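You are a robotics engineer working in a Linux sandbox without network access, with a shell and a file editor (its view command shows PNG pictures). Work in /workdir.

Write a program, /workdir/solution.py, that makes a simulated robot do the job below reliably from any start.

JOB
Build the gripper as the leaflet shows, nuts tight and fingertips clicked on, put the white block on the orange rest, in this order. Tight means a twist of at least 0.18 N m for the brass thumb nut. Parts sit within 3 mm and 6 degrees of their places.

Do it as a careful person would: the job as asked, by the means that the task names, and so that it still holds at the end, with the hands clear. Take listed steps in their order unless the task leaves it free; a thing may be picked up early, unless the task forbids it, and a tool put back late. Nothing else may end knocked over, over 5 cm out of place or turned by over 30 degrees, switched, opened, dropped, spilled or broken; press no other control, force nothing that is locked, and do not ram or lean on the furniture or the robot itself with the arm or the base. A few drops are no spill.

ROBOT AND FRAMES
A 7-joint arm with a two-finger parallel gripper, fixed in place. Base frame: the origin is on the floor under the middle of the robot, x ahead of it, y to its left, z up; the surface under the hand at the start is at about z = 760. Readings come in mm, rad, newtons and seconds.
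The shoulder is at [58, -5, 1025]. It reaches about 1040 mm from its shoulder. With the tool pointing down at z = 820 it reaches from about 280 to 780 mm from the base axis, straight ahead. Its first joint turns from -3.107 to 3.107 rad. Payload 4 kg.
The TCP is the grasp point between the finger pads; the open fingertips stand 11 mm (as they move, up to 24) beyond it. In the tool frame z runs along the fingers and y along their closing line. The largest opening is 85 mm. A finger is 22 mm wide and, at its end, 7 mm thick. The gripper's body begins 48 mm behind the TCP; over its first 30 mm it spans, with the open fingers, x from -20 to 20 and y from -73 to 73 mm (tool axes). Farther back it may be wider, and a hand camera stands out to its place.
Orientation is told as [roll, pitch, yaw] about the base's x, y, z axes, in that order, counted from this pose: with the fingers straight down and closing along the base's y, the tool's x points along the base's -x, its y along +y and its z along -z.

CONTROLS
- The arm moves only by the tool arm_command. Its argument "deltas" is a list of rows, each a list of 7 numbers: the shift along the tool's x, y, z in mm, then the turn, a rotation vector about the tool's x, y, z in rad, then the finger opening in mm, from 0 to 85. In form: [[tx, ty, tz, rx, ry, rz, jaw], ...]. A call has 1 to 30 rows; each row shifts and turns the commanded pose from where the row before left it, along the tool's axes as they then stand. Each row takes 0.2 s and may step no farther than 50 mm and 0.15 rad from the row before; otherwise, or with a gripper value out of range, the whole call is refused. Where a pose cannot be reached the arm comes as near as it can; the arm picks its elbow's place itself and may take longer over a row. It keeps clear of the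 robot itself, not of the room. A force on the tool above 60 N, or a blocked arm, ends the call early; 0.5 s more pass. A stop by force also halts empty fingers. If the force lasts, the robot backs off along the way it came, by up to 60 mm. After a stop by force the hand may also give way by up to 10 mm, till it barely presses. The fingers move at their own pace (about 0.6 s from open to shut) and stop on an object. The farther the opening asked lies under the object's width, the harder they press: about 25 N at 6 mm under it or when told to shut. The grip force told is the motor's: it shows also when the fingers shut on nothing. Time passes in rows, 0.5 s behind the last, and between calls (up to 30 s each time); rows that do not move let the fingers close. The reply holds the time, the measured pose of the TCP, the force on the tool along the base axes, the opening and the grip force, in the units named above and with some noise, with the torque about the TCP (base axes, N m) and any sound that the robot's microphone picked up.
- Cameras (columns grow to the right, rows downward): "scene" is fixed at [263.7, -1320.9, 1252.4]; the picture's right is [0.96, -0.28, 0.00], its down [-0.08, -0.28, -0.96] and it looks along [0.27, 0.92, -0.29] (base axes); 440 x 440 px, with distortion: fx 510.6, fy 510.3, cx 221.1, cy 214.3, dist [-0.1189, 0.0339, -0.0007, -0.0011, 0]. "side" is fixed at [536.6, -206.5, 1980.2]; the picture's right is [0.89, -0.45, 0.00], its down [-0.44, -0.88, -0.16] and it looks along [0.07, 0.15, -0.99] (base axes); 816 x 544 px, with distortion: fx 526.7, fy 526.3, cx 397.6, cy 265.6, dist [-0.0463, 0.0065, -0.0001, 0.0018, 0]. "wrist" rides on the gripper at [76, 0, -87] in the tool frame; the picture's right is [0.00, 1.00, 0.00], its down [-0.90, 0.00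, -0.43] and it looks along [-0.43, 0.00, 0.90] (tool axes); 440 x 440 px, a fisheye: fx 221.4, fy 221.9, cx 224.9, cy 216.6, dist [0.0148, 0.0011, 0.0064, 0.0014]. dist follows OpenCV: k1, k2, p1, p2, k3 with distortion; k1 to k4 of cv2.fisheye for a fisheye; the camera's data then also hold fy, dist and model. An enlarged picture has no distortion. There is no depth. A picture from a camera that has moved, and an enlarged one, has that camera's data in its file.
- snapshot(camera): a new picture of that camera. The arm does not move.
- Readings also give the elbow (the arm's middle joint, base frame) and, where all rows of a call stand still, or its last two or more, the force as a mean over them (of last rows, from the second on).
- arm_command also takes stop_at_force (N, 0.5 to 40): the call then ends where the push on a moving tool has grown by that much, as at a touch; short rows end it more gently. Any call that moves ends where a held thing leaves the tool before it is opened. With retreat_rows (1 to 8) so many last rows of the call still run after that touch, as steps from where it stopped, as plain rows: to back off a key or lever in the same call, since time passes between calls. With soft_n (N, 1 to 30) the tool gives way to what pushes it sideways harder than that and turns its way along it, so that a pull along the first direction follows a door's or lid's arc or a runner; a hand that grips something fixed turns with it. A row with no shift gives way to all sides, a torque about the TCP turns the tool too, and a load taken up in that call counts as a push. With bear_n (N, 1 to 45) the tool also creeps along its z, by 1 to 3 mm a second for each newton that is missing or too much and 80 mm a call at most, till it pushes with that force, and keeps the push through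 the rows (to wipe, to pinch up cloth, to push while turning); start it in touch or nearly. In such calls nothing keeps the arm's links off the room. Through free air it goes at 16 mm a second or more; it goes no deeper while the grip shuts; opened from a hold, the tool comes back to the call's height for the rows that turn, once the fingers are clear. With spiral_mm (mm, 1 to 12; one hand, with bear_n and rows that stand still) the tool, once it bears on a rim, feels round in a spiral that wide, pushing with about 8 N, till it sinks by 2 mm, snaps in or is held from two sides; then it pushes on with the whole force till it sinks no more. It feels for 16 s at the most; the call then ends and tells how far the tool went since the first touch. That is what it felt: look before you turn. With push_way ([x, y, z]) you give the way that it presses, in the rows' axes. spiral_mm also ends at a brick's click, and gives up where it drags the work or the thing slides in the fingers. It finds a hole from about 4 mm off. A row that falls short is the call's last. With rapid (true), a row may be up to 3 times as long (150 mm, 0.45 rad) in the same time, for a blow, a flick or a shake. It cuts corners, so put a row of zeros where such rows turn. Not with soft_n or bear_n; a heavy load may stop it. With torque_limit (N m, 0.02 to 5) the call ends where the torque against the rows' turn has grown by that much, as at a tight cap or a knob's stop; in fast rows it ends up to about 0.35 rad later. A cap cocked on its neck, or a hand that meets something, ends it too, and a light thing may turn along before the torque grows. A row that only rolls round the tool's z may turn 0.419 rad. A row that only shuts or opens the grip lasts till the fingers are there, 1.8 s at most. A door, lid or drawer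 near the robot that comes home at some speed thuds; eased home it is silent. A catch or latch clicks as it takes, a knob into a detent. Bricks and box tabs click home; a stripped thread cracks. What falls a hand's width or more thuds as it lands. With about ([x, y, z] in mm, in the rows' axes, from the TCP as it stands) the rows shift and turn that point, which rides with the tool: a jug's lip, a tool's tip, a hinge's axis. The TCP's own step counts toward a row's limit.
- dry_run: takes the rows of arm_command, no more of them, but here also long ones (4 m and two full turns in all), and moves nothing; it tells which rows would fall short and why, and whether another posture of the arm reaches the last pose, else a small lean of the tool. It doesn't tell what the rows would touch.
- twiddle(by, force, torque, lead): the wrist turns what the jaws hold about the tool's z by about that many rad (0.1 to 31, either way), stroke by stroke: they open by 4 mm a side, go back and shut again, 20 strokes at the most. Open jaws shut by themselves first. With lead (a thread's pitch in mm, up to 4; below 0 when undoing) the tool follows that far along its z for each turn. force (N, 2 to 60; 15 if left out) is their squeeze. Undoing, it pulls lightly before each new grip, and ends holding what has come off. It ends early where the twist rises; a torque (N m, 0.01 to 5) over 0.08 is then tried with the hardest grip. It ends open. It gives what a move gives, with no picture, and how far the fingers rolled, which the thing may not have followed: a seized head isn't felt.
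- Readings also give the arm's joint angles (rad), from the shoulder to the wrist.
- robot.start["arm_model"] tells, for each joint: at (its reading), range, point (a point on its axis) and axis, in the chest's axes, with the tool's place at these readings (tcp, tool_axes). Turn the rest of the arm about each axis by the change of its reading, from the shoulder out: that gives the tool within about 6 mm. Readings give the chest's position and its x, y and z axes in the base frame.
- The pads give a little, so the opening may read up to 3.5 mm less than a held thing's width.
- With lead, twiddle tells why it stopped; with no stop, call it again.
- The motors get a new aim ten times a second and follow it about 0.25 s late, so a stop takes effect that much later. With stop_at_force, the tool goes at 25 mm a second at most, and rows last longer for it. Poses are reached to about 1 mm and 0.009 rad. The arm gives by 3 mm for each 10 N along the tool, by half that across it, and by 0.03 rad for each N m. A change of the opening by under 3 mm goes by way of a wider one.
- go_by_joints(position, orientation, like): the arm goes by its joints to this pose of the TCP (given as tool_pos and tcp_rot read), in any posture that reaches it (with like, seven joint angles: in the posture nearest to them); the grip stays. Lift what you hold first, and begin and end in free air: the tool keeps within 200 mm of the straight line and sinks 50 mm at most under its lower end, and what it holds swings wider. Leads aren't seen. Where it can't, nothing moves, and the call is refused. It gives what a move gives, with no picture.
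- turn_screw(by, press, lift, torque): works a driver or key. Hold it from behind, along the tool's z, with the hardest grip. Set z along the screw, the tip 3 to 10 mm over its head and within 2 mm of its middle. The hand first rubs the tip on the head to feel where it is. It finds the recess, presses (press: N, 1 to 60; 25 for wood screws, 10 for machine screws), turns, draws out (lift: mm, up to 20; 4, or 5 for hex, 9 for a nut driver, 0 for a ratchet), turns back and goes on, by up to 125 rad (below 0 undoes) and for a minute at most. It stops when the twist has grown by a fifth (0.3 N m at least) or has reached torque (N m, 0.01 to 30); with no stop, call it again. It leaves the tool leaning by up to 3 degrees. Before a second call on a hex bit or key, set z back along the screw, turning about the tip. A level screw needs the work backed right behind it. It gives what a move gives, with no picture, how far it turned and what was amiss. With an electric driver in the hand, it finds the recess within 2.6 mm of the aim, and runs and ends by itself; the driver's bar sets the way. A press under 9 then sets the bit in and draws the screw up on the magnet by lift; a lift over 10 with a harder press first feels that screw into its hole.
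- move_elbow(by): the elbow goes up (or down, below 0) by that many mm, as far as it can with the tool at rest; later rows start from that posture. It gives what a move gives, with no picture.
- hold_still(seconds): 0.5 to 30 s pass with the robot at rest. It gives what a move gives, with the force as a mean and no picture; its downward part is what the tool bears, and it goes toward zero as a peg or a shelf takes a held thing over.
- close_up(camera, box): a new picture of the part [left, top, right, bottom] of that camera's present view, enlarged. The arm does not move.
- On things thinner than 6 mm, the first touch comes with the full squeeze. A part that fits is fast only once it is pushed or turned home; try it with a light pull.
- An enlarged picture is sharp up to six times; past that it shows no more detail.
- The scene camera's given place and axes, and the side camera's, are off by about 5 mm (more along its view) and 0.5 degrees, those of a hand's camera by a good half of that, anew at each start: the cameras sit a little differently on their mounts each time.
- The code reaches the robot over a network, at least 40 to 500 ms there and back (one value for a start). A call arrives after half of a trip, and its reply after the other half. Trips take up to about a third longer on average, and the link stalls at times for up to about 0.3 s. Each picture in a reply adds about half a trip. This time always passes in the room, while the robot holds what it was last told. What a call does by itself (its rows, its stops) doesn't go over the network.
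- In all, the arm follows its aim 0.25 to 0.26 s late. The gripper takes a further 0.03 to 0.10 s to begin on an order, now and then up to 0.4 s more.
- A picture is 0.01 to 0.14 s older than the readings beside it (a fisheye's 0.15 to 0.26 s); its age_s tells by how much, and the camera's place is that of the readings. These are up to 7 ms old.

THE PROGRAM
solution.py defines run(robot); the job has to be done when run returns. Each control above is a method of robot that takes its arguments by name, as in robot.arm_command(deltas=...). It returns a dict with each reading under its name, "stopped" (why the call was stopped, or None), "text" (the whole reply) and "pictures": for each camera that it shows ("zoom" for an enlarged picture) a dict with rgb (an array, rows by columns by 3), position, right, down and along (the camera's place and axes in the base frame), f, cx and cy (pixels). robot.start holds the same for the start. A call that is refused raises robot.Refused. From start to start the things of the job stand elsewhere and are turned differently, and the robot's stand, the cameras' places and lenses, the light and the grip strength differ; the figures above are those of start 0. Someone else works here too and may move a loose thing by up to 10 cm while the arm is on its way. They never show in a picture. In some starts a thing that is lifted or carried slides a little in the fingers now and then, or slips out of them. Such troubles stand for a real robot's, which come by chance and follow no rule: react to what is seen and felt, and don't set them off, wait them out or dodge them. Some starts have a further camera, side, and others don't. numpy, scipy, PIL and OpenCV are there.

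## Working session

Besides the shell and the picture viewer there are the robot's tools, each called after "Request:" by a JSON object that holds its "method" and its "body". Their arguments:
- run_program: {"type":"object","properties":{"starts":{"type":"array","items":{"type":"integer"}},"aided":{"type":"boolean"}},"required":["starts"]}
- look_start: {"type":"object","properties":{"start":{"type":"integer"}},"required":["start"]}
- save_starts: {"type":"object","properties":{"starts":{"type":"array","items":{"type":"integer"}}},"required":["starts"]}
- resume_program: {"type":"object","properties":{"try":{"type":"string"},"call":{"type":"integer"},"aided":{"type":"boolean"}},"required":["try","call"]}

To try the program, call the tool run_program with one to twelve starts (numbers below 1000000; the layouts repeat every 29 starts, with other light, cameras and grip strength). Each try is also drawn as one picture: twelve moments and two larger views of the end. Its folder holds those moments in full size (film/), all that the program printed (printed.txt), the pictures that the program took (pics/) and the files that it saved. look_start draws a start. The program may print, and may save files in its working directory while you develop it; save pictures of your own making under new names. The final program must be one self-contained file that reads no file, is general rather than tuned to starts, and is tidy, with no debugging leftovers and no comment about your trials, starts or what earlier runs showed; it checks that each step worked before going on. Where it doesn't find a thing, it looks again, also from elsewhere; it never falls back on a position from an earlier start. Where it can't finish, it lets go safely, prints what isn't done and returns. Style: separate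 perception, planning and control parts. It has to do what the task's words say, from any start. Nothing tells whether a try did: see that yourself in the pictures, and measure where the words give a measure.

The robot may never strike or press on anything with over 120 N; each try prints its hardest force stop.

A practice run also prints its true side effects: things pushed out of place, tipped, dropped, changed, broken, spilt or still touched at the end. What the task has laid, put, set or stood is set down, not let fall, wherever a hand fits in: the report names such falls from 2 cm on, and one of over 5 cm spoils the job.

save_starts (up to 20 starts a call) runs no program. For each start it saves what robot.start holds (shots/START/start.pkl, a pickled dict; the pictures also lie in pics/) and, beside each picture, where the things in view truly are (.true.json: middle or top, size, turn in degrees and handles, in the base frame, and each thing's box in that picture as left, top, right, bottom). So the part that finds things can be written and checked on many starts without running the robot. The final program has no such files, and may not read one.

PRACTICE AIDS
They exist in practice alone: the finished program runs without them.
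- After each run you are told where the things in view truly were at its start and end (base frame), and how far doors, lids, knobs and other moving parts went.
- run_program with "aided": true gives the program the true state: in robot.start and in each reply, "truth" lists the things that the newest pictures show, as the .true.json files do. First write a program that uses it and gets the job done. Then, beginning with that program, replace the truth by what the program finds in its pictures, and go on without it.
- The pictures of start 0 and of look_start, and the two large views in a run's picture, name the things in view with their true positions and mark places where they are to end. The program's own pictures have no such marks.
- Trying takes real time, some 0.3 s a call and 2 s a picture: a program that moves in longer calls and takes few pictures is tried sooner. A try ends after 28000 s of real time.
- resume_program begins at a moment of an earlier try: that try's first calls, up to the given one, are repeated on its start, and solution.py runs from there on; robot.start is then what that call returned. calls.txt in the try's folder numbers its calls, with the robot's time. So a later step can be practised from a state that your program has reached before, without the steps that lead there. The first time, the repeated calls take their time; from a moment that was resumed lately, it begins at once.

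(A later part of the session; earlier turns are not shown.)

View /workdir/v/a.png

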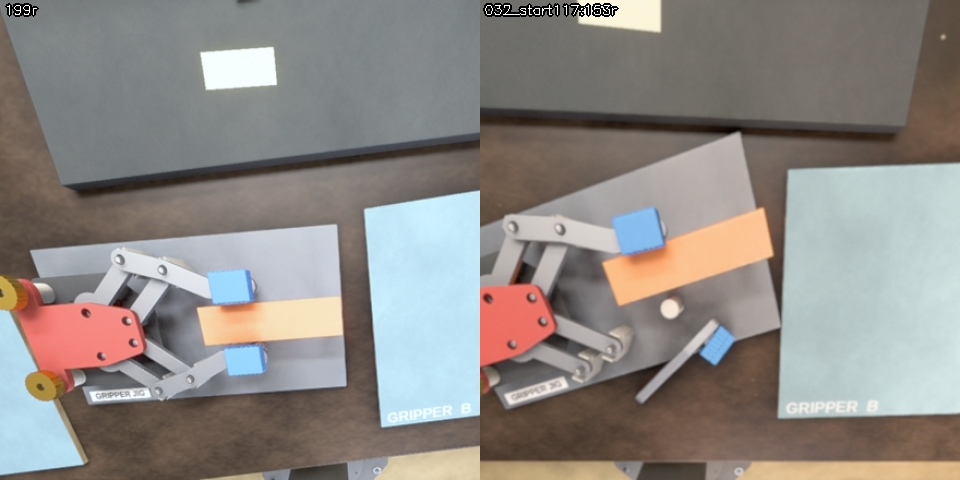

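```bash
cd /workdir; ls; ls src v | head -120; cat mk; cat v/log.py
```

```text
__pycache__
aim.txt
dev.py
log.txt
mk
pics
py
runs
shots
solution.py
src
start0
v
vw
src:
base.py
draw.py
s00_head.py
s10_solid.py
s15_shapes.py
s20_view.py
s25_bench.py
s30_find.py
s40_state.py
s50_reach.py
s55_grasp.py
s70_arm.py
s75_scout.py
s80_build.py
s85_job.py
s90_run.py

v:
DROP.off
NONUT.off
_lib.py
a.png
a1.py
a2.py
a3.py
a4.py
b.png
b1.py
b2.py
b3.py
b4.py
b5.py
b6.py
b7.py
ba.py
c1.py
c2.py
c27.npy
c3.py
c4.py
c5.py
cases.pkl
collect.py
d1.py
data.py
e1.py
e10.py
e11.py
e12.py
e13.py
e14.py
e15.py
e16.py
e2.py
e3.py
e4.py
e5.py
e6.py
e7.py
e8.py
e9.py
ed.py
f47.npy
fj.py
fj2.py
fp.py
g.py
h1.py
h2.py
h3.py
h4.pkl
h4.py
h5.py
h6.py
i1.py
i2.py
jig.pkl
jig2.pkl
jr.py
k1.py
k10.py
k2.py
k3.py
k4.py
k5.py
k6.py
k7.py
k8.py
k9.pkl
k9.py
lay.py
leaf.png
leaf1.png
leaf2.png
leaf3.png
leaf4.png
leaf5.png
leaf6.png
log.py
m1.py
m2.py
m3.py
m4.py
m5.py
n1.py
n10.py
n11.py
n12.py
n13.py
n14.py
n15.py
n16.py
n2.py
n3.py
n4.py
n5.py
n6.py
n7.py
n8.py
#!/bin/bash
# mk script.py : dev solution = lib + script ;  mk : final solution
cd /workdir
python - <<'PY'
import glob
open('solution.py','w').write('\n\n\n'.join(open(f).read().strip('\n') for f in sorted(glob.glob('src/s[0-9][0-9]_*.py')))+'\n')
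PY
if [ -n "$1" ]; then (echo; echo "import pickle,sys,os,time"; cat src/draw.py "$@") >> solution.py; fi
python -m py_compile solution.py && wc -l solution.py

# ---- dev wrapper: logging, checkpoints, resume
import builtins,traceback
LOG=open('log.txt','w'); np.set_printoptions(precision=1,suppress=True,linewidth=220,sign=' ')
def log(*a): LOG.write(' '.join(map(str,a))+'\n'); LOG.flush()
def print(*a):
    log("!!",*a)
    if not str(a[0]).startswith("Setback"): builtins.print(str(a[0])[:90])
KN={k.name:k for k in KINDS}
TN={'servo':'gripper servo','gear arm with seven teeth':'gear arm','gear arm with six teeth':'gear arm','link':'finger link','left finger':'gripper finger','right finger':'gripper finger','spacer':'nylon spacer','cover':'gear cover','thumb nut':'brass thumb nut','fingertip':'fingertip','white block':'white block'}
G=dict(n=0,truth=[],views=0,b=None)
os.makedirs('vw',exist_ok=True)
def sh(k): return k.name.replace('gear arm with ','').replace(' teeth','')
def terr(kind,frame):
    c=[t for t in G['truth'] or [] if t['name']==TN[kind.name]]
    if not c: return ''
    t=min(c,key=lambda t:length(middle_of(kind,frame)-t['centre']))
    return 'err%s tilt%s'%(middle_of(kind,frame)-t['centre'],t.get('tilt'))
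def sg(s): return '%s g%.2f %s t%.0f %s'%(sh(s.kind),s.grade,middle_of(s.kind,s.frame).round(),angle_between(s.frame[:3,2],Z)/DEG,terr(s.kind,s.frame))
def diff(a,b,kind=None):
    p=kind.solid.centre if kind else np.zeros(3)
    return 'd%s r%s'%(a[:3,:3].T@(apply(b,p)-apply(a,p)),turn_vector(a[:3,:3].T@b[:3,:3])/DEG)
class Proxy:
    def __init__(s,r): s.r=r; s.start=r.start; s.Refused=r.Refused
    def __getattr__(s,name):
        f=getattr(s.r,name)
        def g(**k):
            G['n']+=1
            try: r=f(**k)
            except s.Refused as e:
                log('   #%d refused'%G['n'],name,e)
                if name=='go_by_joints':
                    a=G['b'].arm; log('     from',a.pose[:3,3],np.array(a.reading['tcp_rot'])/DEG,a.joints/DEG,'to',np.array(k['position']),np.array(k['orientation'])/DEG,np.array(k.get('like',0))/DEG)
                raise
            if isinstance(r,dict):
                if r.get('truth') and name=='close_up': G['truth']=r['truth']
                opts={a:b for a,b in k.items() if a not in('deltas','position','orientation','like','box','camera')}
                extra={a:b for a,b in r.items() if a not in STD and not a.startswith('stopped')}
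                if name!='close_up': G['last']=(name,k.get('deltas'))
                if name!='close_up' and (r.get('stopped') or extra or (opts and name!='hold_still' and 'stop_at_force' not in k)):
                    log('   #%d'%G['n'],name[:7],opts,'z%.1f'%r['tool_pos'][2],'F',np.array(r['contact_force']),'Tz %.2f'%r['torque'][2],'w%.1f g%.0f'%(r['width'],r['grip_force']),(r.get('stopped') or '').replace('the force on the tool changed by as much as was asked','FORCE')[:(24 if 'stop_at_force' in k else 300)],extra or '')
            return r
        return g
STD={'mean force',"joints allow a turn about the tool's z of",'stopped in row','clock','tool_pos','tcp_rot','contact_force','torque','width','grip_force','joint angles','elbow','chest position','chest axes','stopped','text','pictures','truth'}
def hook(obj,name,after):
    f=obj[name] if isinstance(obj,dict) else getattr(obj,name)
    def g(*a,**k):
        t0=time.process_time(); r=f(*a,**k); G['dt']=time.process_time()-t0; after(r,*a,**k); return r
    obj.__setitem__(name,g) if isinstance(obj,dict) else setattr(obj,name,g)
def _zoom(v,cam,*a,**k):
    G['views']+=1; v.n=G['views']; b=G['b']
    pickle.dump(dict(jpg=cv2.imencode('.png',v.rgb)[1],f=v.f,cx=v.middle[0],cy=v.middle[1],told=v.told,mount=cam.mount,tool=v.tool,width=cam.arm.width,truth=G['truth'],state=state(b),call=G['n']),open('vw/%d.pkl'%v.n,'wb'))
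def state(b):
    e=lambda l:[(s.kind.name,)+tuple(s[1:]) for s in l]
    return dict(jig=b.bench.jig,tz=b.bench.ground.table_z,slabs=[(None if s is MAT else 'B' if s is BOARD else s.high,f) for s,f in b.bench.ground.slabs],seated=e(b.bench.seated),glimpsed=e(b.bench.glimpsed),examined=e(b.bench.examined),load=b.handler.load and e([b.handler.load])[0],aim=b.arm.aim,jaw=b.arm.jaw,mount=b.scout.camera.mount,seats=b.scout.camera._seats[-60:],n=G['n'],tumbled=[k.name for k in b.bench.tumbled])
def restore(b,S):
    d=lambda l:[Sighting(KN[s[0]],*s[1:]) for s in l]
    B=b.bench; B.jig=S['jig']; B.ground.table_z=S['tz']; B.ground.slabs=[(MAT if h is None else BOARD if isinstance(h,str) else slab_shape(2*h[0],2*h[1],h[2]),f) for h,f in S['slabs']]
    B.seated,B.glimpsed,B.examined=d(S['seated']),d(S['glimpsed']),d(S['examined']); same=length(np.subtract(S['pos'],b.arm.reading['tool_pos']))<1; b.arm.aim=S['aim'] if same else b.arm.pose; b.arm.jaw=S['jaw'] if same else b.arm.width; b.scout.camera.mount=S['mount']; b.scout.camera._seats=S['seats']; G['n']=S['n']; B.tumbled={KN[k] for k in S.get('tumbled',[])}
hook(Camera,'zoom',_zoom)
AIM=open('aim.txt','w')
def _aim(r,a,*x,**k):
    e=inverse(a.aim)@a.pose; AIM.write('%d %s %s %s %s\n'%(G['n'],G['last'][0][:5],k or '',a.pose[:3,3]-a.aim[:3,3],turn_vector(e)/DEG)); AIM.flush()
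for n_ in ('follow','swing_to','set_jaw'): hook(Arm,n_,_aim)
g_=globals()
hook(g_,'calibrate',lambda r,v,*a,**k:log('cal',r[1][:3,3],'%.2f'%(heading(r[1][:3,0])/DEG),r[0][:3,3],[round(float(support([x],JIG,r[1])),2) for x in v]))
hook(g_,'identify',lambda r,v,*a,**k:log('  id v%d'%v[0].n,sg(r),'%.0fs'%G['dt']))
hook(g_,'find_in_hand',lambda r,v,k,e:log('  hand v%d g%.2f'%(v.n,r.grade),'d',v.tool[:3,:3].T@(middle_of(k,r.frame)-middle_of(k,e)),'r',v.tool[:3,:3].T@turn_vector(r.frame[:3,:3]@e[:3,:3].T)/DEG,terr(k,r.frame),'aim',diff(G['b'].arm.aim,v.tool)))
hook(Scout,'survey',lambda r,s,*a,**k:log('survey v%d'%G['views'],'; '.join('%s %.2f'%(sh(x.kind),x.grade) for x in s.bench.glimpsed+s.bench.examined),[2*c[0].high for c in s.bench.cartons()]))
hook(Scout,'confirm',lambda r,s,p:log('  confirm v%d'%G['views'],diff(p.frame,r@p.frame,p.kind),terr(p.kind,r@p.frame)))
hook(Scout,'inspect',lambda r,s,k,seat:log('  inspect v%d g%.2f'%(G['views']-1,r.grade),diff(seat,r.frame,k),terr(k,r.frame)))
def _cy(cy): return 'None' if not cy else '%.1f(g%.1f s%.1f e%.1f) w%.0f o%.0f/%.0f lean %.0f/%.0f %.0fs'%(cy.cost,cy.grip.cost,cy.start.cost,cy.end.cost,cy.grip.width,cy.start.opening,cy.end.opening,lean_of(cy.start.frame@cy.grip.tool)/DEG,lean_of(cy.end.frame@cy.grip.tool)/DEG,G['dt'])
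hook(Planner,'to_seat',lambda r,*a:log('  to_seat',_cy(r)))
hook(Planner,'to_mat',lambda r,*a:log('  to_mat',_cy(r)))
hook(Handler,'take',lambda r,b,p,c:log('  took w%.1f g%.0f'%(b.arm.width,b.arm.reading['grip_force'])))
_complete=Builder.complete
def complete(b,step):
    k=len(b.bench.seated); S=state(b); S['start']=G['start']; S['pos']=b.arm.reading['tool_pos']; S['clock']=b.arm.reading['clock']
    pickle.dump(S,open('state%d.pkl'%k,'wb')); log('STEP',k,sh(step.kind),'call',G['n'],'clock %.0f real %.0f cpu %.0f'%(b.arm.reading['clock'],time.time()-G['t0'],time.process_time()))
    if k>=G.get('stop',99): raise Setback('dev stop')
    return _complete(b,step)
Builder.complete=complete
hook(Handler,'slide_down',lambda r,h,goal:log('  slide',h.arm.pose[:3,3]-h.tool_for(goal)[:3,3],'F',np.array(h.arm.reading['contact_force'])))
hook(Handler,'steer_to',lambda r,h,t:log('  steer',h.arm.pose[:3,3]-t[:3,3]))
hook(Handler,'click_on',lambda r,h,g:log('  clicked',h.arm.pose[:3,3]-h.tool_for(g)[:3,3]))
hook(g_,'misfit',lambda r,*a:r>0.5 and log('  misfit %.2f'%r))
hook(Handler,'nudge',lambda r,h,s:log('  nudge',s,'F',np.array(h.arm.reading['contact_force'])))
if os.path.exists('/workdir/v/NONUT'):
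    Builder.tighten=lambda b,step:b.scout.inspect(NUT,b.bench.jig@step.seat)
hook(Planner,'push',lambda r,p,k,f,j:log('  push',r and (apply(inverse(j),r[0][:3,3]),j[:3,:3].T@r[1]),'%.0fs'%G['dt']))
hook(Planner,'sidestep',lambda r,*a:log('  sidestep',r))
hook(g_,'find_on_jig',lambda r,v,*a:log('  onjig v%d'%v[0].n,'; '.join(sg(x) for x in r[:3])))
if os.path.exists('/workdir/v/DROP'):
    _go=Pilot.go; RNG=np.random.default_rng(); RATE=float(open('/workdir/v/DROP').read())
    def go(p,goal,load=None):
        a=p.arm
        if load and length((goal-a.aim)[:2,3])>60 and max(lean_of(a.aim),lean_of(goal))<32*DEG and RNG.random()<(0.6 if load.kind is BLOCK else RATE) and G.get('dropped')!=len(p.bench.seated):
            G['dropped']=len(p.bench.seated)
            path=p.airspace(33).low_path(a.aim,a.joints,goal,p.body(load)); k=RNG.integers(1,len(path)+1)
            a.move(path[:k]); j=a.jaw; a.set_jaw(a.width+10); a.set_jaw(j); a.rest()
            log('  DROP',apply(inverse(p.bench.jig),middle_of(load.kind,a.pose@load.in_tool)))
            raise Setback('forced')
        return _go(p,goal,load)
    Pilot.go=go
_init,_prepare,_run=Builder.__init__,Builder.prepare,run
def init(b,robot): _init(b,robot); G['b']=b
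def prepare(b): restore(b,G['S']) if 'S' in G else _prepare(b)
Builder.__init__,Builder.prepare=init,prepare
def run(robot):
    G['t0']=time.time(); P=Proxy(robot)
    if robot.start.get('clock',99)>5:
        f=open('/workdir/v/resume.txt').read().split(); G['S']=pickle.load(open('/workdir/runs/%s/state%s.pkl'%tuple(f[:2]),'rb')); log('resume',f)
        if len(f)>2: G['stop']=int(f[2])
        P.start=dict(G['S']['start'],**{k:v for k,v in robot.start.items() if k!='pictures'})
        if 'tool_pos' not in robot.start: P.start.update(robot.hold_still(seconds=0.5)); P.start['pictures']=G['S']['start']['pictures']
    G['start']={k:v for k,v in P.start.items() if k!='truth'}; G['start']['pictures']={'wrist':P.start['pictures']['wrist']}
    try: _run(P)
    except Exception: log(traceback.format_exc()); raise
    log('END call',G['n'],'clock %.0f real %.0f cpu %.0f'%(G['b'].arm.reading['clock'],time.time()-G['t0'],time.process_time()))
```

```bash
cd /workdir; cat src/s80_build.py src/s85_job.py src/s90_run.py
```

```text
class Load(namedtuple("Load", "kind in_tool width opening")):
    """A part in the hand: its pose in the tool's frame, its width there, and how far the fingers open to let it go."""

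    @property
    def grip(self):
        return Grip(inverse(self.in_tool), self.width, 0.0)


class Handler:
    """Takes parts up, lowers them onto their places and lets them go."""

    APPROACH = 30.0
    # The twists (N m) asked of a nut, one after the other: less where the pads slip, but always over the job's 0.18.
    TWISTS = (0.25, 0.25, 0.25, 0.25, 0.22, 0.22, 0.2)

    def __init__(self, scout):
        self.scout, self.pilot, self.arm, self.bench = scout, scout.pilot, scout.arm, scout.bench
        self.load, self.failed_tools = None, []

    def planner(self, but=None):
        slack = 0.0 if self.load is None else 1.0
        return Planner(self.arm.reach, self.bench.ground, self.bench.things(but), self.failed_tools, slack)

    def held_pose(self):
        return self.arm.pose @ self.load.in_tool

    def tool_for(self, goal):
        return goal @ inverse(self.load.in_tool)

    def height_over(self, goal):
        return self.arm.pose[2, 3] - self.tool_for(goal)[2, 3]

    def check_hold(self):
        if not self.arm.is_gripping:
            raise Setback("it slipped out of the fingers")

    def withdraw(self):
        """Draws the hand back from a part, and out from between the jig's posts."""
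        path = [shifted(self.arm.aim, self.APPROACH * way_out(self.arm.aim))]
        rise = self.bench.jig[2, 3] + STUD_TOP + 15 - path[0][2, 3]
        if rise > 0 and self.bench.is_over_jig(path[0][:3, 3], 60):
            path.append(shifted(path[0], rise * Z))
        self.arm.move(path, step=10)

    def close_on(self, part, carry):
        """Grips a part where it lies."""
        arm, grip = self.arm, carry.grip
        tool, arm.jaw = carry.start.frame @ grip.tool, carry.start.opening
        self.failed_tools.append(tool)
        self.pilot.go(shifted(tool, self.APPROACH * way_out(tool)))
        tool = self.scout.confirm(part) @ tool
        if arm.follow([shifted(tool, self.APPROACH * way_out(tool)), tool], step=2.5, stop_at_force=4):
            arm.set_jaw(max(grip.width - part.kind.squeeze, 1.0))
            if arm.is_gripping and -4 < arm.width - grip.width < 1.5:
                miss = apply(inverse(arm.pose), tool[:3, 3]) * (1, 0, 1)
                self.load = Load(part.kind, pose(miss) @ inverse(grip.tool), grip.width, carry.end.opening)
                self.failed_tools.pop()
                return
            arm.set_jaw(max(carry.start.opening, arm.width + 4))
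        elif arm.pose[2, 3] - tip_reach(arm.width) < apply(part.frame, part.kind.solid.corners)[:, 2].max() + 3:
            self.bench.note_touch(arm.pose, arm.width)
        self.withdraw()
        raise Setback("the fingers did not get a good hold of it")

    def take(self, part, carry):
        """Grips a part and lifts it; one that lies under a piece of the jig is first drawn out from there."""
        arm, shift = self.arm, None
        is_on_jig = self.bench.is_over_jig(part.frame[:3, 3], 30)
        if is_on_jig and part.frame[2, 3] < self.bench.jig[2, 3] + PLATE_Z:
            shift = self.planner().sidestep(part.kind, part.frame, carry.grip)
        self.close_on(part, carry)
        if shift is not None:
            self.lift_off([Z, shift + Z, shift + 80 * Z], 4)
        elif is_on_jig:
            self.lift_off([(self.APPROACH + 4) * Z], 10)
        else:
            arm.move([shifted(arm.aim, 4 * Z)], step=2)
            arm.move([shifted(arm.aim, self.APPROACH * Z)], step=10)
        self.check_hold()

    def lift_off(self, offsets, pull):
        """Lifts the held part off the jig by way of some offsets. One that takes more than a pull is left there."""
        arm = self.arm
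        limit = min(pull + max(arm.reading["contact_force"][2], 0.0), 40.0)
        if not arm.follow([shifted(arm.aim, offset) for offset in offsets], step=3, stop_at_force=limit):
            self.check_hold()
            self.open_here()
            raise Setback("it caught on the jig")

    def push(self, tool, stroke):
        """Shoves a part along with the shut fingers."""
        arm = self.arm
        arm.set_jaw(0)
        self.pilot.go(shifted(tool, self.APPROACH * Z))
        if arm.follow([tool], step=2.5, stop_at_force=3):
            arm.follow([shifted(tool, stroke)], step=3, stop_at_force=5)
            arm.move([tool], step=6)
        self.withdraw()

    def hover(self, goal, height):
        """Brings the held part over a goal, and looks how it sits in the hand."""
        self.pilot.go(shifted(self.tool_for(goal), height * Z), self.load)
        self.check_hold()
        self.load = self.scout.in_hand(self.load)

    def let_go(self):
        self.arm.set_jaw(self.load.opening)
        self.load = None
        self.withdraw()

    def lay_down(self, goal):
        self.hover(goal, 20)
        tool = self.tool_for(goal)
        if self.arm.follow([shifted(tool, 20 * Z), shifted(tool, 8 * Z)], step=4, stop_at_force=3):
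            self.arm.follow([shifted(tool, -5 * Z)], step=1.0, stop_at_force=2.5)
        laid = Sighting(self.load.kind, self.held_pose(), 1.0, 1e3)
        self.let_go()
        self.bench.note_glimpses([laid])

    def put_aside(self):
        """Lays the held part on a mat, whichever way up that can be done."""
        kind, planner = self.load.kind, self.planner()
        for postures in (upright_postures(kind), side_postures(kind), [(DOWN @ self.load.in_tool[:3, :3], 0.0)]):
            station = planner.put_down(kind, self.load.grip,
                                       *planner.resting_places(kind, self.arm.aim[:3, 3], postures, spots=4))
            if station:
                self.load = self.load._replace(opening=station.opening)
                return self.lay_down(station.frame)
        raise Setback("there is no place to put it down")

    def open_here(self):
        """Lowers the held part onto whatever is under it, and opens the fingers."""
        depth = self.arm.aim[2, 3] - self.bench.ground.table_z
        self.arm.follow([shifted(self.arm.aim, -depth * Z)], step=3, stop_at_force=3)
        self.arm.set_jaw(self.load.opening)

    def steer_to(self, tool):
        """Goes to a pose, and trims away what the readings show to be left of the way."""
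        arm = self.arm
        if arm.follow([tool], step=3, pause=1, stop_at_force=5):
            for _ in range(3):
                miss = (tool[:3, 3] - arm.pose[:3, 3]) * (1, 1, 0)
                if length(miss) < 0.45:
                    break
                arm.move([shifted(arm.aim, 0.8 * miss)], pause=1)

    def slide_down(self, goal):
        """Lowers the held part, giving way to its guides, till it bears. Tells how far over the goal that is."""
        arm = self.arm
        for _ in range(6):
            arm.follow([shifted(arm.aim, -Z * (self.height_over(goal) + 1.8))], step=1.2, stop_at_force=5)
            stuck_at = self.height_over(goal)
            if stuck_at < 1.0:
                break
            for _ in range(4):
                force = arm.mean_force()
                arm.move([shifted(arm.aim, force * (0.15, 0.15, 0) - Z * np.clip(0.3 * (7 - force[2]), -1, 1.5))])
                if self.height_over(goal) < max(stuck_at - 1.5, 1.0):
                    break
            else:
                break
        return self.height_over(goal)

    def insert(self, goal, travel):
        """Slides the held part down its guides to the goal; after a first try, well into them will do."""
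        arm, kind = self.arm, self.load.kind
        arm.heard = ""
        for tries, offset in enumerate([(0, 0), (0, 0)] + circle(0, 0, 1.1)[::6]):
            self.hover(goal, travel + 14)
            station = self.planner().put_down(kind, self.load.grip, goal[None])
            if station is None:
                raise Setback("it has shifted too far in the fingers")
            self.load = self.load._replace(opening=station.opening)
            self.steer_to(shifted(self.tool_for(goal), np.r_[offset, travel + 1.5]))
            self.slide_down(goal)
            self.check_hold()
            self.load = self.scout.in_hand(self.load)
            height = np.clip((self.held_pose() - goal)[2, 3], -3, max(1.8, min(0.4 * travel, 4.0) * (tries > 0)))
            if "snap" in arm.heard or misfit(kind, self.held_pose(), shifted(goal, height * Z)) < 0.7:
                return
            self.lift_off([Z * (self.tool_for(goal)[2, 3] + travel + 14 - arm.aim[2, 3])], 15)
        raise Setback("it does not go onto its place")

    def click_on(self, tool):
        """Presses on a fingertip, harder and harder, about where the hand is once that is home. Tells if it snapped."""
        arm = self.arm
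        for depth in (2, 4, 7, 10):
            if "snap" not in arm.heard and arm.reading["contact_force"][2] < 25:
                arm.move([shifted(arm.aim, Z * (tool[2, 3] - depth - arm.aim[2, 3]))], step=1.0)
        arm.move([shifted(arm.aim, Z * (arm.pose[2, 3] - arm.aim[2, 3]))], step=3, pause=1)
        return "snap" in arm.heard

    def press_home(self, seat):
        """Presses with the shut fingers on a fingertip that stands on its tab. Tells whether it snapped."""
        arm, top = self.arm, apply(seat, FINGERTIP.solid.high * Z)
        tool = pose(top + tip_reach(0) * Z, turn(Z * arm.reach.easy_yaw(top)) @ DOWN)
        arm.set_jaw(0)
        self.pilot.go(shifted(tool, self.APPROACH * Z))
        arm.follow([tool], step=2, stop_at_force=3)
        has_clicked = self.click_on(tool)
        self.withdraw()
        return has_clicked

    def nudge(self, shift):
        """Moves a held part a little way along the level, as far as it goes easily."""
        self.arm.follow([shifted(self.arm.aim, shift * (1, 1, 0))], step=0.5, pause=1, stop_at_force=4)

    def tighten(self, nut, seat):
        """Runs down a nut that stands on its stud, and tightens it. Tells whether it came tight."""
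        arm, width, height, is_tight = self.arm, NUT.pinches[0].width, nut[2, 3], False

        def tool_at_nut(yaw):
            return pose(np.r_[seat[:2, 3], max(height, seat[2, 3]) + 4.5 + tip_reach(width)], turn(Z * yaw) @ DOWN)

        arm.jaw = width + 10
        self.pilot.go(shifted(tool_at_nut(arm.reach.easy_yaw(seat[:3, 3])), 25 * Z))
        for twist in self.TWISTS:
            arm.jaw = min(arm.jaw, width + 15)
            if is_tight or not arm.follow([tool_at_nut(yaw_of(arm.aim))], step=2.5, stop_at_force=4):
                break
            is_tight, sunk = arm.twiddle(twist)
            height -= sunk
        self.withdraw()
        return is_tight


class Builder:
    """Works through the steps of the leaflet, and checks each one before the next."""

    def __init__(self, robot):
        self.arm, self.bench = Arm(robot), Bench()
        self.pilot = Pilot(self.arm, self.bench)
        self.scout = Scout(self.pilot)
        self.handler = Handler(self.scout)
        self.moves, self.upset_at, self.flaws = 0, None, []

    def prepare(self):
        self.persist("finding the jig", self.scout.find_jig, 2)
        self.persist("looking over the parts", self.scout.survey, 3)

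    def build(self):
        for step in STEPS[len(self.bench.seated):]:
            self.complete(step)
        self.persist("looking over the finished work", self.review, 2)

    def complete(self, step):
        self.moves, self.handler.failed_tools = 0, []
        part = self.persist(f"fitting the {step.kind.name}", partial(self.place, step), 12)
        if step.kind is NUT:
            part = self.persist("tightening the thumb nut", partial(self.tighten, step), 3)
        elif step.kind is FINGERTIP:
            part = self.persist("centring the fingertip", partial(self.centre, step, part), 3)
        self.bench.seated.append(part)

    def persist(self, work, attempt, tries):
        """Repeats an attempt until it ends without a setback."""
        used = 0
        while used < tries:
            try:
                if used and self.bench.jig is not None:
                    self.tidy_up()
                return attempt()
            except Setback as setback:
                used += setback.tries_used
                print(f"Setback in {work}: {setback}.")
            except (ValueError, IndexError, cv2.error) as error:
                used += 1
                print(f"Setback in {work}: the pictures or readings could not be used ({error}).")
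        raise Setback(f"{work} did not work out")

    def tidy_up(self):
        """After a setback: lays aside what is still held, and looks again where things may have moved."""
        handler = self.handler
        if handler.load and self.arm.is_gripping:
            handler.put_aside()
        elif handler.load:
            self.bench.tumbled.add(handler.load.kind)
            self.upset_at, handler.load = middle_of(handler.load.kind, handler.held_pose()), None
            handler.withdraw()
        self.scout.follow_jig()
        if self.upset_at is not None:
            place, self.upset_at = self.upset_at, None
            self.scout.glimpse([self.scout.overview(place)])
            if self.bench.is_over_jig(place, 60):
                step = STEPS[len(self.bench.seated)]
                self.scout.check_seat(step)
                if not any(self.bench.is_over_jig(part.frame[:3, 3]) for part in self.bench.examined):
                    self.scout.search_jig(step.kind)

    def take(self, part, carry):
        self.upset_at = middle_of(part.kind, part.frame)
        self.bench.forget(part)
        self.handler.take(part, carry)
        self.upset_at, self.bench.felt = None, []

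    def fetch(self, kind, seat):
        """Takes up a part so that it can go onto the seat; one that lies badly is first laid out on a mat."""
        for _ in range(5):
            part = self.scout.locate(kind)
            planner = self.handler.planner(but=part)
            carry = planner.to_seat(kind, part.frame, seat)
            detour = planner.to_mat(kind, part.frame) if carry is None or carry.cost > 2.2 + self.moves else None
            if detour and (carry is None or detour.cost < carry.cost + 0.5):
                self.moves += 1
                self.take(part, detour)
                self.handler.lay_down(detour.end.frame)
                self.bench.tumbled.add(kind)
            elif carry:
                self.take(part, carry)
                return carry.end.frame
            else:
                self.push_out(part, planner.push(kind, part.frame, self.bench.jig))
        raise Setback("it cannot be brought to lie well")

    def push_out(self, part, push):
        """Pushes a part into the open, and looks where it has come to lie."""
        self.bench.forget(part)
        self.bench.felt = []
        if push is None:
            raise Impasse("it cannot be taken as it lies")
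        self.handler.push(*push)
        self.upset_at = middle_of(part.kind, part.frame)
        self.tidy_up()

    def seat_for(self, step):
        """Where a part goes: a nut as far as its thread, a fingertip to its finger, which has some play."""
        bench = self.bench
        if step.kind is not FINGERTIP:
            return shifted(bench.jig @ step.seat, THREAD_LENGTH * (step.kind is NUT) * Z)
        kind = LEFT_FINGER if step.seat[1, 3] > 0 else RIGHT_FINGER
        number = [earlier.kind for earlier in STEPS].index(kind)
        seat = bench.jig @ STEPS[number].seat
        finger = self.scout.inspect(kind, seat)
        if finger.grade < 0.35 or misfit(kind, finger.frame, seat) > 2:
            raise Impasse("its finger is no longer in place")
        bench.seated[number] = finger
        return finger.frame @ inverse(STEPS[number].seat) @ step.seat

    def place(self, step):
        """Brings a part to its seat, and returns its sighting there."""
        kind, handler = step.kind, self.handler
        seat = self.seat_for(step)
        goal = self.fetch(kind, seat)
        if kind is FINGERTIP:
            handler.insert(shifted(goal, SNAP_TRAVEL * Z), step.travel - SNAP_TRAVEL)
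            if handler.click_on(handler.tool_for(goal)):
                return self.release_centred(seat, self.bench.jig @ step.seat)
            handler.let_go()
            return self.press_home(seat)
        handler.insert(goal, step.travel - THREAD_LENGTH * (kind is NUT))
        if kind is BLOCK:
            self.release_centred(seat, seat)
        else:
            handler.let_go()
        self.upset_at = middle_of(kind, seat)
        part = self.scout.inspect(kind, seat)
        if part.grade < 0.35 or misfit(kind, part.frame, seat) > 0.8:
            raise Setback("it does not sit right")
        self.upset_at = None
        return part

    def release_centred(self, frame, seat):
        """Nudges the held part from about a pose towards its seat and lets it go. Tells where it should then be."""
        handler, kind = self.handler, self.handler.load.kind
        handler.nudge(middle_of(kind, seat) - middle_of(kind, handler.held_pose()))
        moved = middle_of(kind, handler.held_pose()) - middle_of(kind, frame)
        handler.let_go()
        return Sighting(kind, shifted(frame, moved * (1, 1, 0)), 0.0, 0.0)

    def press_home(self, seat):
        """Clicks on a fingertip that is wedged on its tab; pulling it off again could lift the finger with it."""
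        self.upset_at = middle_of(FINGERTIP, seat)
        tip = self.scout.inspect(FINGERTIP, seat)
        offset = middle_of(FINGERTIP, tip.frame) - middle_of(FINGERTIP, seat)
        if length(offset[:2]) < 5 and tip.grade > 0.25:
            has_clicked = self.handler.press_home(shifted(seat, offset * (1, 1, 0)))
            tip = self.scout.inspect(FINGERTIP, seat)
            if has_clicked or (tip.grade > 0.5 and tip.frame[2, 3] < seat[2, 3] + 1.2):
                self.upset_at = None
                return Sighting(FINGERTIP, shifted(seat, offset * (1, 1, 0)), 0.0, 0.0)
        raise Setback("it did not click")

    def tighten(self, step):
        """Tightens a nut, and looks whether it has come down onto the cover."""
        seat = self.bench.jig @ step.seat
        nut, is_tight = self.scout.inspect(NUT, seat), False
        for _ in range(3):
            if not is_tight:
                is_tight = self.handler.tighten(nut.frame, seat)
                nut = self.scout.inspect(NUT, seat)
        if misfit(NUT, nut.frame, seat) > 0.8:
            raise Setback("it has not come down onto the cover")
        if not is_tight:
            self.flaws.append("a thumb nut is down on the cover but has not taken the full twist")
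        return nut

    def centre(self, step, tip):
        """Checks a clicked fingertip, and shifts it with its finger if that stands askew in its play."""
        seat = self.bench.jig @ step.seat
        for nudges in range(3):
            tip = self.scout.inspect(FINGERTIP, tip.frame)
            carry = self.handler.planner().to_seat(FINGERTIP, tip.frame, seat)
            if misfit(FINGERTIP, tip.frame, seat) < 0.6 or nudges == 2 or carry is None:
                break
            with suppress(Setback):
                self.handler.close_on(tip, carry)
                tip = self.release_centred(tip.frame, seat)
        if tip.grade < 0.35:
            raise Setback("it is not seen on its finger")
        return tip

    def review(self):
        """Looks at the fingertips once more: they are on their places only if the whole linkage is."""
        self.scout.follow_jig()
        for seat in [self.bench.jig @ step.seat for step in STEPS if step.kind is FINGERTIP]:
            tip = self.scout.inspect(FINGERTIP, seat)
            if tip.grade < 0.35 or misfit(FINGERTIP, tip.frame, seat) > 1:
                self.flaws.append("a fingertip is not seen on its place")

    def leave(self):
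        """Lets go of what is still held, and lifts the hand clear."""
        handler = self.handler
        for action in (handler.put_aside, handler.open_here):
            with suppress(Setback):
                if handler.load and self.arm.is_gripping:
                    action()
        with suppress(Setback):
            if handler.load:
                handler.withdraw()
            self.arm.move([self.pilot.airspace().raised(self.arm.aim, self.bench.ground.table_z + 240)])

    def report(self):
        left = ", ".join(step.kind.name for step in STEPS[len(self.bench.seated):])
        faults = self.flaws + ([f"still to be fitted: {left}"] if left else [])
        return f"Not done: {'; '.join(faults)}." if faults else "The gripper is built and the block is on its rest."


def run(robot):
    builder = Builder(robot)
    try:
        builder.prepare()
        builder.build()
    except Setback as setback:
        print(f"Stopped: {setback}.")
    builder.leave()
    print(builder.report())
```

```bash
cd /workdir; cat src/s75_scout.py
```

```text
class Pilot:
    """Flies the hand over the bench."""

    def __init__(self, arm, bench):
        self.arm, self.bench = arm, bench

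    def airspace(self, unseen_height=55):
        return Airspace(self.arm.reach, self.bench, unseen_height)

    def body(self, load=None):
        """Points of the hand, and of what it holds, in the tool's frame."""
        hand = [box_lattice(hand_boxes(opening), (3, 4, 8)).reshape(-1, 3)
                for opening in (self.arm.jaw, self.arm.width)]
        return np.vstack(hand + ([] if load is None else [apply(load.in_tool, load.kind.solid.skin[::4])]))

    def go(self, goal, load=None):
        """Goes to a pose. A load is carried low where the hand need not lean much."""
        arm = self.arm
        if load and max(lean_of(arm.aim), lean_of(goal)) < 32 * DEG:
            *path, last = self.airspace(33).low_path(arm.aim, arm.joints, goal, self.body(load))
            arm.move([*path, last])
        else:
            first, last = self.airspace().route(arm.aim, arm.joints, goal, self.body(load))
            if not np.allclose(first, arm.aim):
                arm.move([first])
        arm.swing_to(last)
        if np.allclose(last, goal):
            arm.move([goal], pause=1)
        elif not arm.follow([goal], step=5.0, pause=2, stop_at_force=6):
            arm.move([last], step=10.0)
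            raise Setback("the hand met something on its way down")

    def go_to_see(self, target, seen_at, yaw):
        """Brings the hand to where it has a point at a given place before it, with nothing in between."""
        airspace, body = self.airspace(), self.body()
        screens = self.bench.assembly() + self.bench.cartons()
        ring = target + at_height(circle(0, 0, 12), 8)

        def hidden_share(tool):
            eye = apply(tool, CAMERA_IN_TOOL[:3, 3])
            return max((solid.hides(apply(inverse(frame), ring), apply(inverse(frame), eye)).mean()
                        for solid, frame in screens), default=0.0)

        for farther in (0, 25, 60):
            tools = [tool for tool in self.arm.reach.viewpoints(target, seen_at + farther * Z, yaw)[:120]
                     if airspace.headroom(tool, body) > 8]
            for tool in sorted(tools[:40], key=lambda tool: round(3 * hidden_share(tool)))[:9:4]:
                try:
                    return self.go(tool)
                except Unreachable:
                    continue
        raise Setback("there is no place to look from")


class Scout:
    """Takes the pictures, and keeps what is known of the bench up to date."""

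    FAR, NEAR = (60, 0, 290), ((90, -45, 105), (15, 45, 90))
    TILES = ((-160, -90), (-480, -90), (-480, 150), (-160, 150), (160, 150), (480, 150), (480, -90), (160, -90))
    BACK_TILES = ((-140, 300), (-400, 300), (120, 300))
    # Looks at the jig: the point in its frame, where that is before the hand, the hand's turn, the picture's radius.
    JIG_LOOKS = (((-60, 0, 50), (90, 0, 110), -100, 110), ((-60, 0, 50), (0, 0, 85), -100, 80),
                 ((50, 0, 60), (10, 0, 100), 0, 100), ((50, 0, 60), (100, 0, 90), 100, 100),
                 ((-60, 0, 50), (0, 0, 85), 100, 80))

    def __init__(self, pilot):
        self.pilot, self.arm, self.bench = pilot, pilot.arm, pilot.bench
        self.camera = Camera(self.arm)

    def picture(self, target, radius):
        return self.camera.zoom(target, radius, self.bench.assembly() + self.bench.cartons())

    def look(self, target, seen_at, yaw, radius):
        self.pilot.go_to_see(target, np.array(seen_at, float), yaw)
        return self.picture(target, radius)

    def places_for_jig(self):
        """Where the first pictures show something like the orange rest, then places all round the front."""
        rests = [entry for picture in self.arm.robot.start["pictures"].values()
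                 for entry in orange_rests(picture["rgb"], partial(lens_pixels, picture), TABLE_Z)]
        for _, frame in sorted(rests, key=lambda entry: entry[0])[:4]:
            yield frame[:3, 3]
        for azimuth in (0, 30, -30, 60, -60):
            yield np.r_[(self.arm.reach.shoulder + turn(Z * azimuth * DEG) @ X * 460)[:2], TABLE_Z + DECK_Z]

    def find_jig(self):
        for place in self.places_for_jig():
            view = self.look(place, (40, 0, 250), self.arm.reach.easy_yaw(place), 200)
            for _, rest in orange_rests(view.rgb, view.project, TABLE_Z)[:2]:
                grade, jig = fit_jig_roughly([view], rest)
                if grade > 0.25 and self.measure_jig(jig):
                    return
        raise Setback("the jig was not found")

    def jig_views(self, jig):
        easy_yaw = self.arm.reach.easy_yaw(jig[:3, 3])
        return [self.look(apply(jig, point), seen_at, easy_yaw + spin * DEG, radius)
                for point, seen_at, spin, radius in self.JIG_LOOKS]

    def measure_jig(self, jig):
        """Measures the jig's pose and the camera's mount; tells whether the jig is really there."""
        views = self.jig_views(jig)
        mount, jig = calibrate(views, *guess_mount(views, jig), hold_height=False)
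        if support(views, JIG, jig) < 0.4:
            return False
        self.bench.jig = jig
        jig[2, 3] = self.bench.ground.table_z = self.felt_height(apply(jig, REST_MIDDLE)) - DECK_Z
        self.camera.mount, self.bench.jig = calibrate(views, mount, jig, hold_height=True)
        return True

    def follow_jig(self):
        """Looks whether the jig still stands where it did, and measures it anew if not."""
        bench = self.bench
        view = self.overview(bench.jig[:3, 3])
        view.blockers.clear()
        jig = find_jig_again(view, bench.jig)
        if jig is not None:
            bench.move_jig(jig)
            bench.move_jig(fit_pose(self.jig_views(jig), JIG, jig, 3, springs=level_springs(True), rounds=12))

    def felt_height(self, point):
        """The height of a surface near a point, by two light touches with the shut fingers."""
        arm = self.arm
        arm.set_jaw(0)
        above = pose(point + Z * (tip_reach(0) + 22), turn(Z * arm.reach.easy_yaw(point)) @ DOWN)
        self.pilot.go(above)
        for depth, step in ((44, 2.0), (8, 0.8)):
            if arm.follow([shifted(arm.aim, -depth * Z)], step=step, stop_at_force=3):
                raise Setback("the fingers did not feel the orange rest")
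            height = arm.pose[2, 3] - tip_reach(0)
            arm.move([shifted(arm.aim, 4 * Z)], pause=1)
        arm.move([above])
        return height

    def overview(self, place):
        self.arm.jaw = WIDEST
        place = np.r_[place[:2], self.bench.ground.table_z]
        return self.look(place, self.FAR, heading(self.bench.jig[:3, 1]) + np.pi, 195)

    def glimpse(self, views):
        """Renews what is known of the loose parts in wide pictures."""
        bench = self.bench
        kinds = [kind for kind in bench.unseated_kinds()
                 if kind is not BLOCK or (kind in bench.tumbled and not bench.has(BLOCK))]
        for part in bench.glimpsed + bench.examined:
            if part.kind in kinds and any(view.shows(view.project(part.frame[:3, 3]), 40) for view in views):
                bench.forget(part)
        for view in views:
            scan = Scan(view, view.ground_point(bench.ground.table_z + 12), 250)
            allowed = bench.open_ground(scan) & bench.is_in_work_area(scan.chart.points, 20)
            bench.note_glimpses(find_parts(scan, kinds, bench.ground, allowed, bench.tumbled))

    def survey(self, shift=0.0):
        """Looks over the whole work area, and behind it too if the block does not show there."""
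        bench = self.bench
        views = [self.overview(apply(bench.jig, (x + shift * np.sign(x), y, 0))) for x, y in self.TILES]
        if sum(solid is MAT for solid, _ in bench.ground.slabs) < 2:
            bench.ground.slabs = bench.cartons() + find_mats(views, bench.jig) + find_board(views, bench.jig)
        self.seek_block(views)
        for x, y in self.BACK_TILES:
            if not bench.has(BLOCK):
                self.seek_block([self.overview(apply(bench.jig, (x + shift, y, 0)))])
        self.glimpse(views)

    def seek_block(self, views):
        """Follows up what looks like the white block in wide pictures, and notes the box that it lies on."""
        if self.bench.has(BLOCK):
            return
        ground, found = self.bench.ground, []
        glimpses = [sighting for sighting in (find_block(view, ground.table_z) for view in views)
                    if sighting and not self.bench.is_over_jig(sighting.frame[:3, 3])]
        for glimpse in sorted(distinct(glimpses), key=lambda sighting: -sighting.grade)[:3]:
            middle = middle_of(BLOCK, glimpse.frame)
            yaw = self.arm.reach.easy_yaw(middle)
            wide = self.look(middle, (70, -50, 190), yaw, 150)
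            glimpse = find_block(wide, ground.table_z) or glimpse
            pair = [wide, self.look(middle_of(BLOCK, glimpse.frame), (0, 50, 120), yaw, 85)]
            frame = fit_pose(pair, BLOCK.solid, glimpse.frame, 8, springs=level_springs(False), rounds=14)
            found.append((judged(pair, BLOCK, frame), pair))
            if found[-1][0].grade > 0.7:
                break
        if found:
            block, pair = max(found, key=lambda entry: entry[0].grade)
            if block.grade > BLOCK.sure:
                self.bench.note_examined(block)
                if block.frame[2, 3] > ground.table_z + 20 and not self.bench.cartons():
                    ground.slabs.append(find_carton(views + pair, block.frame, ground.table_z))

    def examine(self, glimpse):
        """Looks closely at a glimpsed part, from two sides."""
        bench = self.bench
        kinds = [kind for kind in bench.unseated_kinds()
                 if kind is glimpse.kind or kind.colour == glimpse.kind.colour == "grey"]
        with suppress(Setback):
            if kinds:
                middle, radius = middle_of(glimpse.kind, glimpse.frame), max(kind.solid.radius for kind in kinds) + 20
                yaw = self.arm.reach.easy_yaw(middle)
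                yaw += wrap(2 * (heading(glimpse.frame[:3, 0]) - yaw)) / 2 * (glimpse.kind.colour == "grey")
                self.arm.jaw = WIDEST
                views = [self.look(middle, seen_at, yaw, radius) for seen_at in self.NEAR]
                part = identify(views, kinds, middle, bench.ground_under(glimpse), bench.tumbled)
                if part.grade > part.kind.sure - 0.05 * (part.kind in bench.tumbled) and bench.is_possible(part):
                    bench.note_examined(part)
        bench.forget(glimpse)

    def follow_leads(self, kind):
        """Examines what may be a part of a kind, the likeliest first, till one is found."""
        bench = self.bench
        for _ in range(8):
            leads = [glimpse for glimpse in bench.glimpsed
                     if glimpse.kind is kind or glimpse.kind.colour == kind.colour == "grey"]
            if leads and not bench.has(kind):
                self.examine(max(leads, key=lambda lead: lead.grade + 0.3 * (lead.kind is kind)))

    def locate(self, kind):
        """A loose part of a kind, seen closely enough to take it, with its neighbours seen closely too."""
        bench = self.bench
        for search in (None, self.survey, partial(self.search_jig, kind), partial(self.survey, 70)):
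            if search:
                search()
                bench.tumbled.add(kind)
            self.follow_leads(kind)
            for part in sorted(bench.examined, key=lambda part: -part.grade - bench.is_over_jig(part.frame[:3, 3])):
                if part.kind is kind:
                    for neighbour in bench.neighbours(part, 35):
                        if any(neighbour is glimpse for glimpse in bench.glimpsed):
                            self.examine(neighbour)
                    if any(part is other for other in bench.examined):
                        return part
        raise Impasse(f"no {kind.name} was found")

    def confirm(self, part):
        """How a part's pose has to be corrected, by a picture from where the hand now is."""
        middle = middle_of(part.kind, part.frame)
        view = self.picture(middle, part.kind.solid.radius + 12)
        springs = np.diag([3, 3, 300] + [3e6, 3e6, 1e3])
        frame = fit_pose([view], part.kind.solid, part.frame, 2.5, springs=springs)
        seen = judged([view], part.kind, frame, by_colour=False)
        if seen.grade < 0.33 or length(middle_of(part.kind, seen.frame) - middle) > 3:
            raise Setback("it is no longer where it was seen")
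        return seen.frame @ inverse(part.frame)

    def in_hand(self, load):
        """The load, with its pose in the tool's frame as a picture shows it."""
        kind = load.kind
        view = self.picture(middle_of(kind, self.arm.pose @ load.in_tool), kind.solid.radius + 10)
        return load._replace(in_tool=inverse(view.tool) @ find_in_hand(view, kind, view.tool @ load.in_tool).frame)

    def inspect(self, kind, seat):
        """The sighting of a part that should lie on its seat, from two sides."""
        self.arm.jaw = WIDEST
        middle, yaw = middle_of(kind, seat), yaw_of(self.arm.aim)
        views = [self.look(middle, seen_at, yaw, kind.solid.radius + 20) for seen_at in self.NEAR[::-1]]
        return find_on_seat(views, kind, seat)

    def check_seat(self, step):
        """Takes note of a part that lies on its seat or just over it, so that it is fitted anew."""
        part = self.inspect(step.kind, self.bench.jig @ step.seat)
        if part.grade > 0.5:
            self.bench.note_examined(part)

    def search_jig(self, kind):
        """Looks from three sides for a part that has fallen onto the jig."""
        bench, views = self.bench, []
        self.arm.jaw = WIDEST
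        for x, spin in ((-55, 0), (55, 0), (0, np.pi)):
            middle = apply(bench.jig, (x, 0, PLATE_Z))
            views.append(self.look(middle, (60, 0, 190), self.arm.reach.easy_yaw(middle) + np.pi / 2 + spin, 150))
        bench.note_glimpses(find_on_jig(views, kind, bench)[:3])
```

```bash
cd /workdir; grep -n "def orange_rests" -A42 src/s30_find.py; grep -n "def find_jig_again" -A32 src/s30_find.py; grep -n "def find_in_hand" -A40 src/s30_find.py; cat v/fj2.py; cat v/sum.py
```

```text
442:def find_in_hand(view, kind, expected):
443-    """Where a held part is: about where it is expected, unless it has clearly sunk or pitched between the pads."""
444-    kind = HELD_FINGERTIP if kind is FINGERTIP else kind
445-    axes, pivot = view.tool[:3, :3], apply(view.tool, 18 * Z)
446-    at_pads = block_diag(axes.T, axes.T)
447-    at_pads[:3, 3:] = axes.T @ np.cross(pivot - middle_of(kind, expected), np.eye(3))
448-
449-    def fitted(guess, sink_spring, pitch_spring):
450-        springs = at_pads.T @ np.diag([12, 40, sink_spring, 3e4, pitch_spring, 1.5e4]) @ at_pads
451-        return judged([view], kind, fit_pose([view], kind.solid, guess, 2.0, springs=springs), by_colour=False)
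452-
453-    def slid(sinks, pitches):
454-        guesses = [shifted(turned_about(expected, axes[:, 1] * pitch, pivot), -sink * way_out(view.tool))
455-                   for sink in sinks for pitch in pitches]
456-        return [fitted(guess, 2, 1e3) for guess in guesses]
457-
458-    best = unless_bettered(fitted(expected, 12, 1.5e4), slid((1, 3.5, 6, 8.5), (0, -0.1, 0.1)), 0.07)
459-    if best.grade < 0.6:
460-        best = unless_bettered(best, slid((-3.5, 0, 2.5, 5, 8), np.linspace(-0.32, 0.32, 9)), 0.1)
461-    return best
462-
463-
464-def find_on_seat(views, kind, seat):
465-    """Where a part is that should be seated: level and fully down, unless the pictures clearly show otherwise."""
466-    def fitted(offset, springs):
467-        frame = fit_pose(views, kind.solid, shifted(seat, offset), 3.5, springs=springs, rounds=12)
468-        return judged(views, kind, frame, by_colour=False)
469-
470-    aside = [fitted(3.5 * way, level_springs(True)) for way in (X, Y, -X, -Y)]
471-    raised = [fitted(height * Z, np.diag([0, 0, 0, 2e3, 2e3, 0])) for height in (0, 3, 6, 10, 14, 19, 25)]
472-    return unless_bettered(unless_bettered(fitted(0 * Z, level_springs(True)), aside, 0.08), raised, 0.08)
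exec(open('/workdir/v/fj.py').read().split("if __name__")[0])
P,F,mount=pickle.load(open('v/jig.pkl','rb'))
S=pickle.load(open('runs/005_start27/shots.pkl','rb'))
fix=dict(bx0=-145,bx1=145,by=75,hu=85,gx=-73,gy=18,lx=-41,ly=9,uy=37,hs=52,hc=52,ho=60,hr=68,hp=40,oy=29,ang=40,tap=3,rt=1.8,rp=3,ru=3)
P.update(fix)
sh=[s for s in S if s['tag']!='jigC']+[S[2],S[5],S[11],S[14],S[26]]
fix.pop('gx');fix.pop('lx')
P,F,mount=pfit(sh,jig,P,[k for k in P if k not in fix],F,mount,True,reaches=(8,6,4,3,2.5,2,2),flat=False)
pickle.dump((P,F,mount),open('v/jig2.pkl','wb'))
J=jig(P)
for i in range(0,27,3):
    out=[]
    for j in (0,1):
        v=View(S[i+j],mount); G=fit_pose([v],J,F,reach=1.5)
        c=apply(F,[-60,0,50]); d=apply(G,[-60,0,50])-c
        out.append((d.round(2),(turn_vector(G@inverse(F))*1000).round(1),round(support([v],J,G),2)))
    print(i//3,*out[0],'|',*out[1],(S[i+1]['position']-S[i]['position']).round(1),(S[i+2]['position']-S[i]['position']).round(1))
import re,glob,sys,numpy as np
for f in sorted(glob.glob('/workdir/runs/%s*/log.txt'%sys.argv[1]),key=lambda f:int(f.split('start')[1].split('/')[0])):
    s=open(f).read(); L=s.splitlines(); step=''; out=[]; tr={}
    for l in L:
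        if l.startswith('STEP'): step=l.split()[1]
        if l.startswith('  steer'): tr[step]=tr.get(step,0)+1
        if l.startswith('!!') and 'is built' not in l: out.append(step+':'+l.split(': ',1)[-1][:28])
        if 'Traceback' in l: out.append('CRASH')
        if 'refused' in l and not l.startswith('!!'): out.append(step+':ref')
    print(f.split('/')[-2][4:],re.sub(r'.*END ','',L[-1])[:44],'mat',s.count('  took')-15,'retry',{k:v for k,v in tr.items() if v>1},' | '.join(out)[:330])
```

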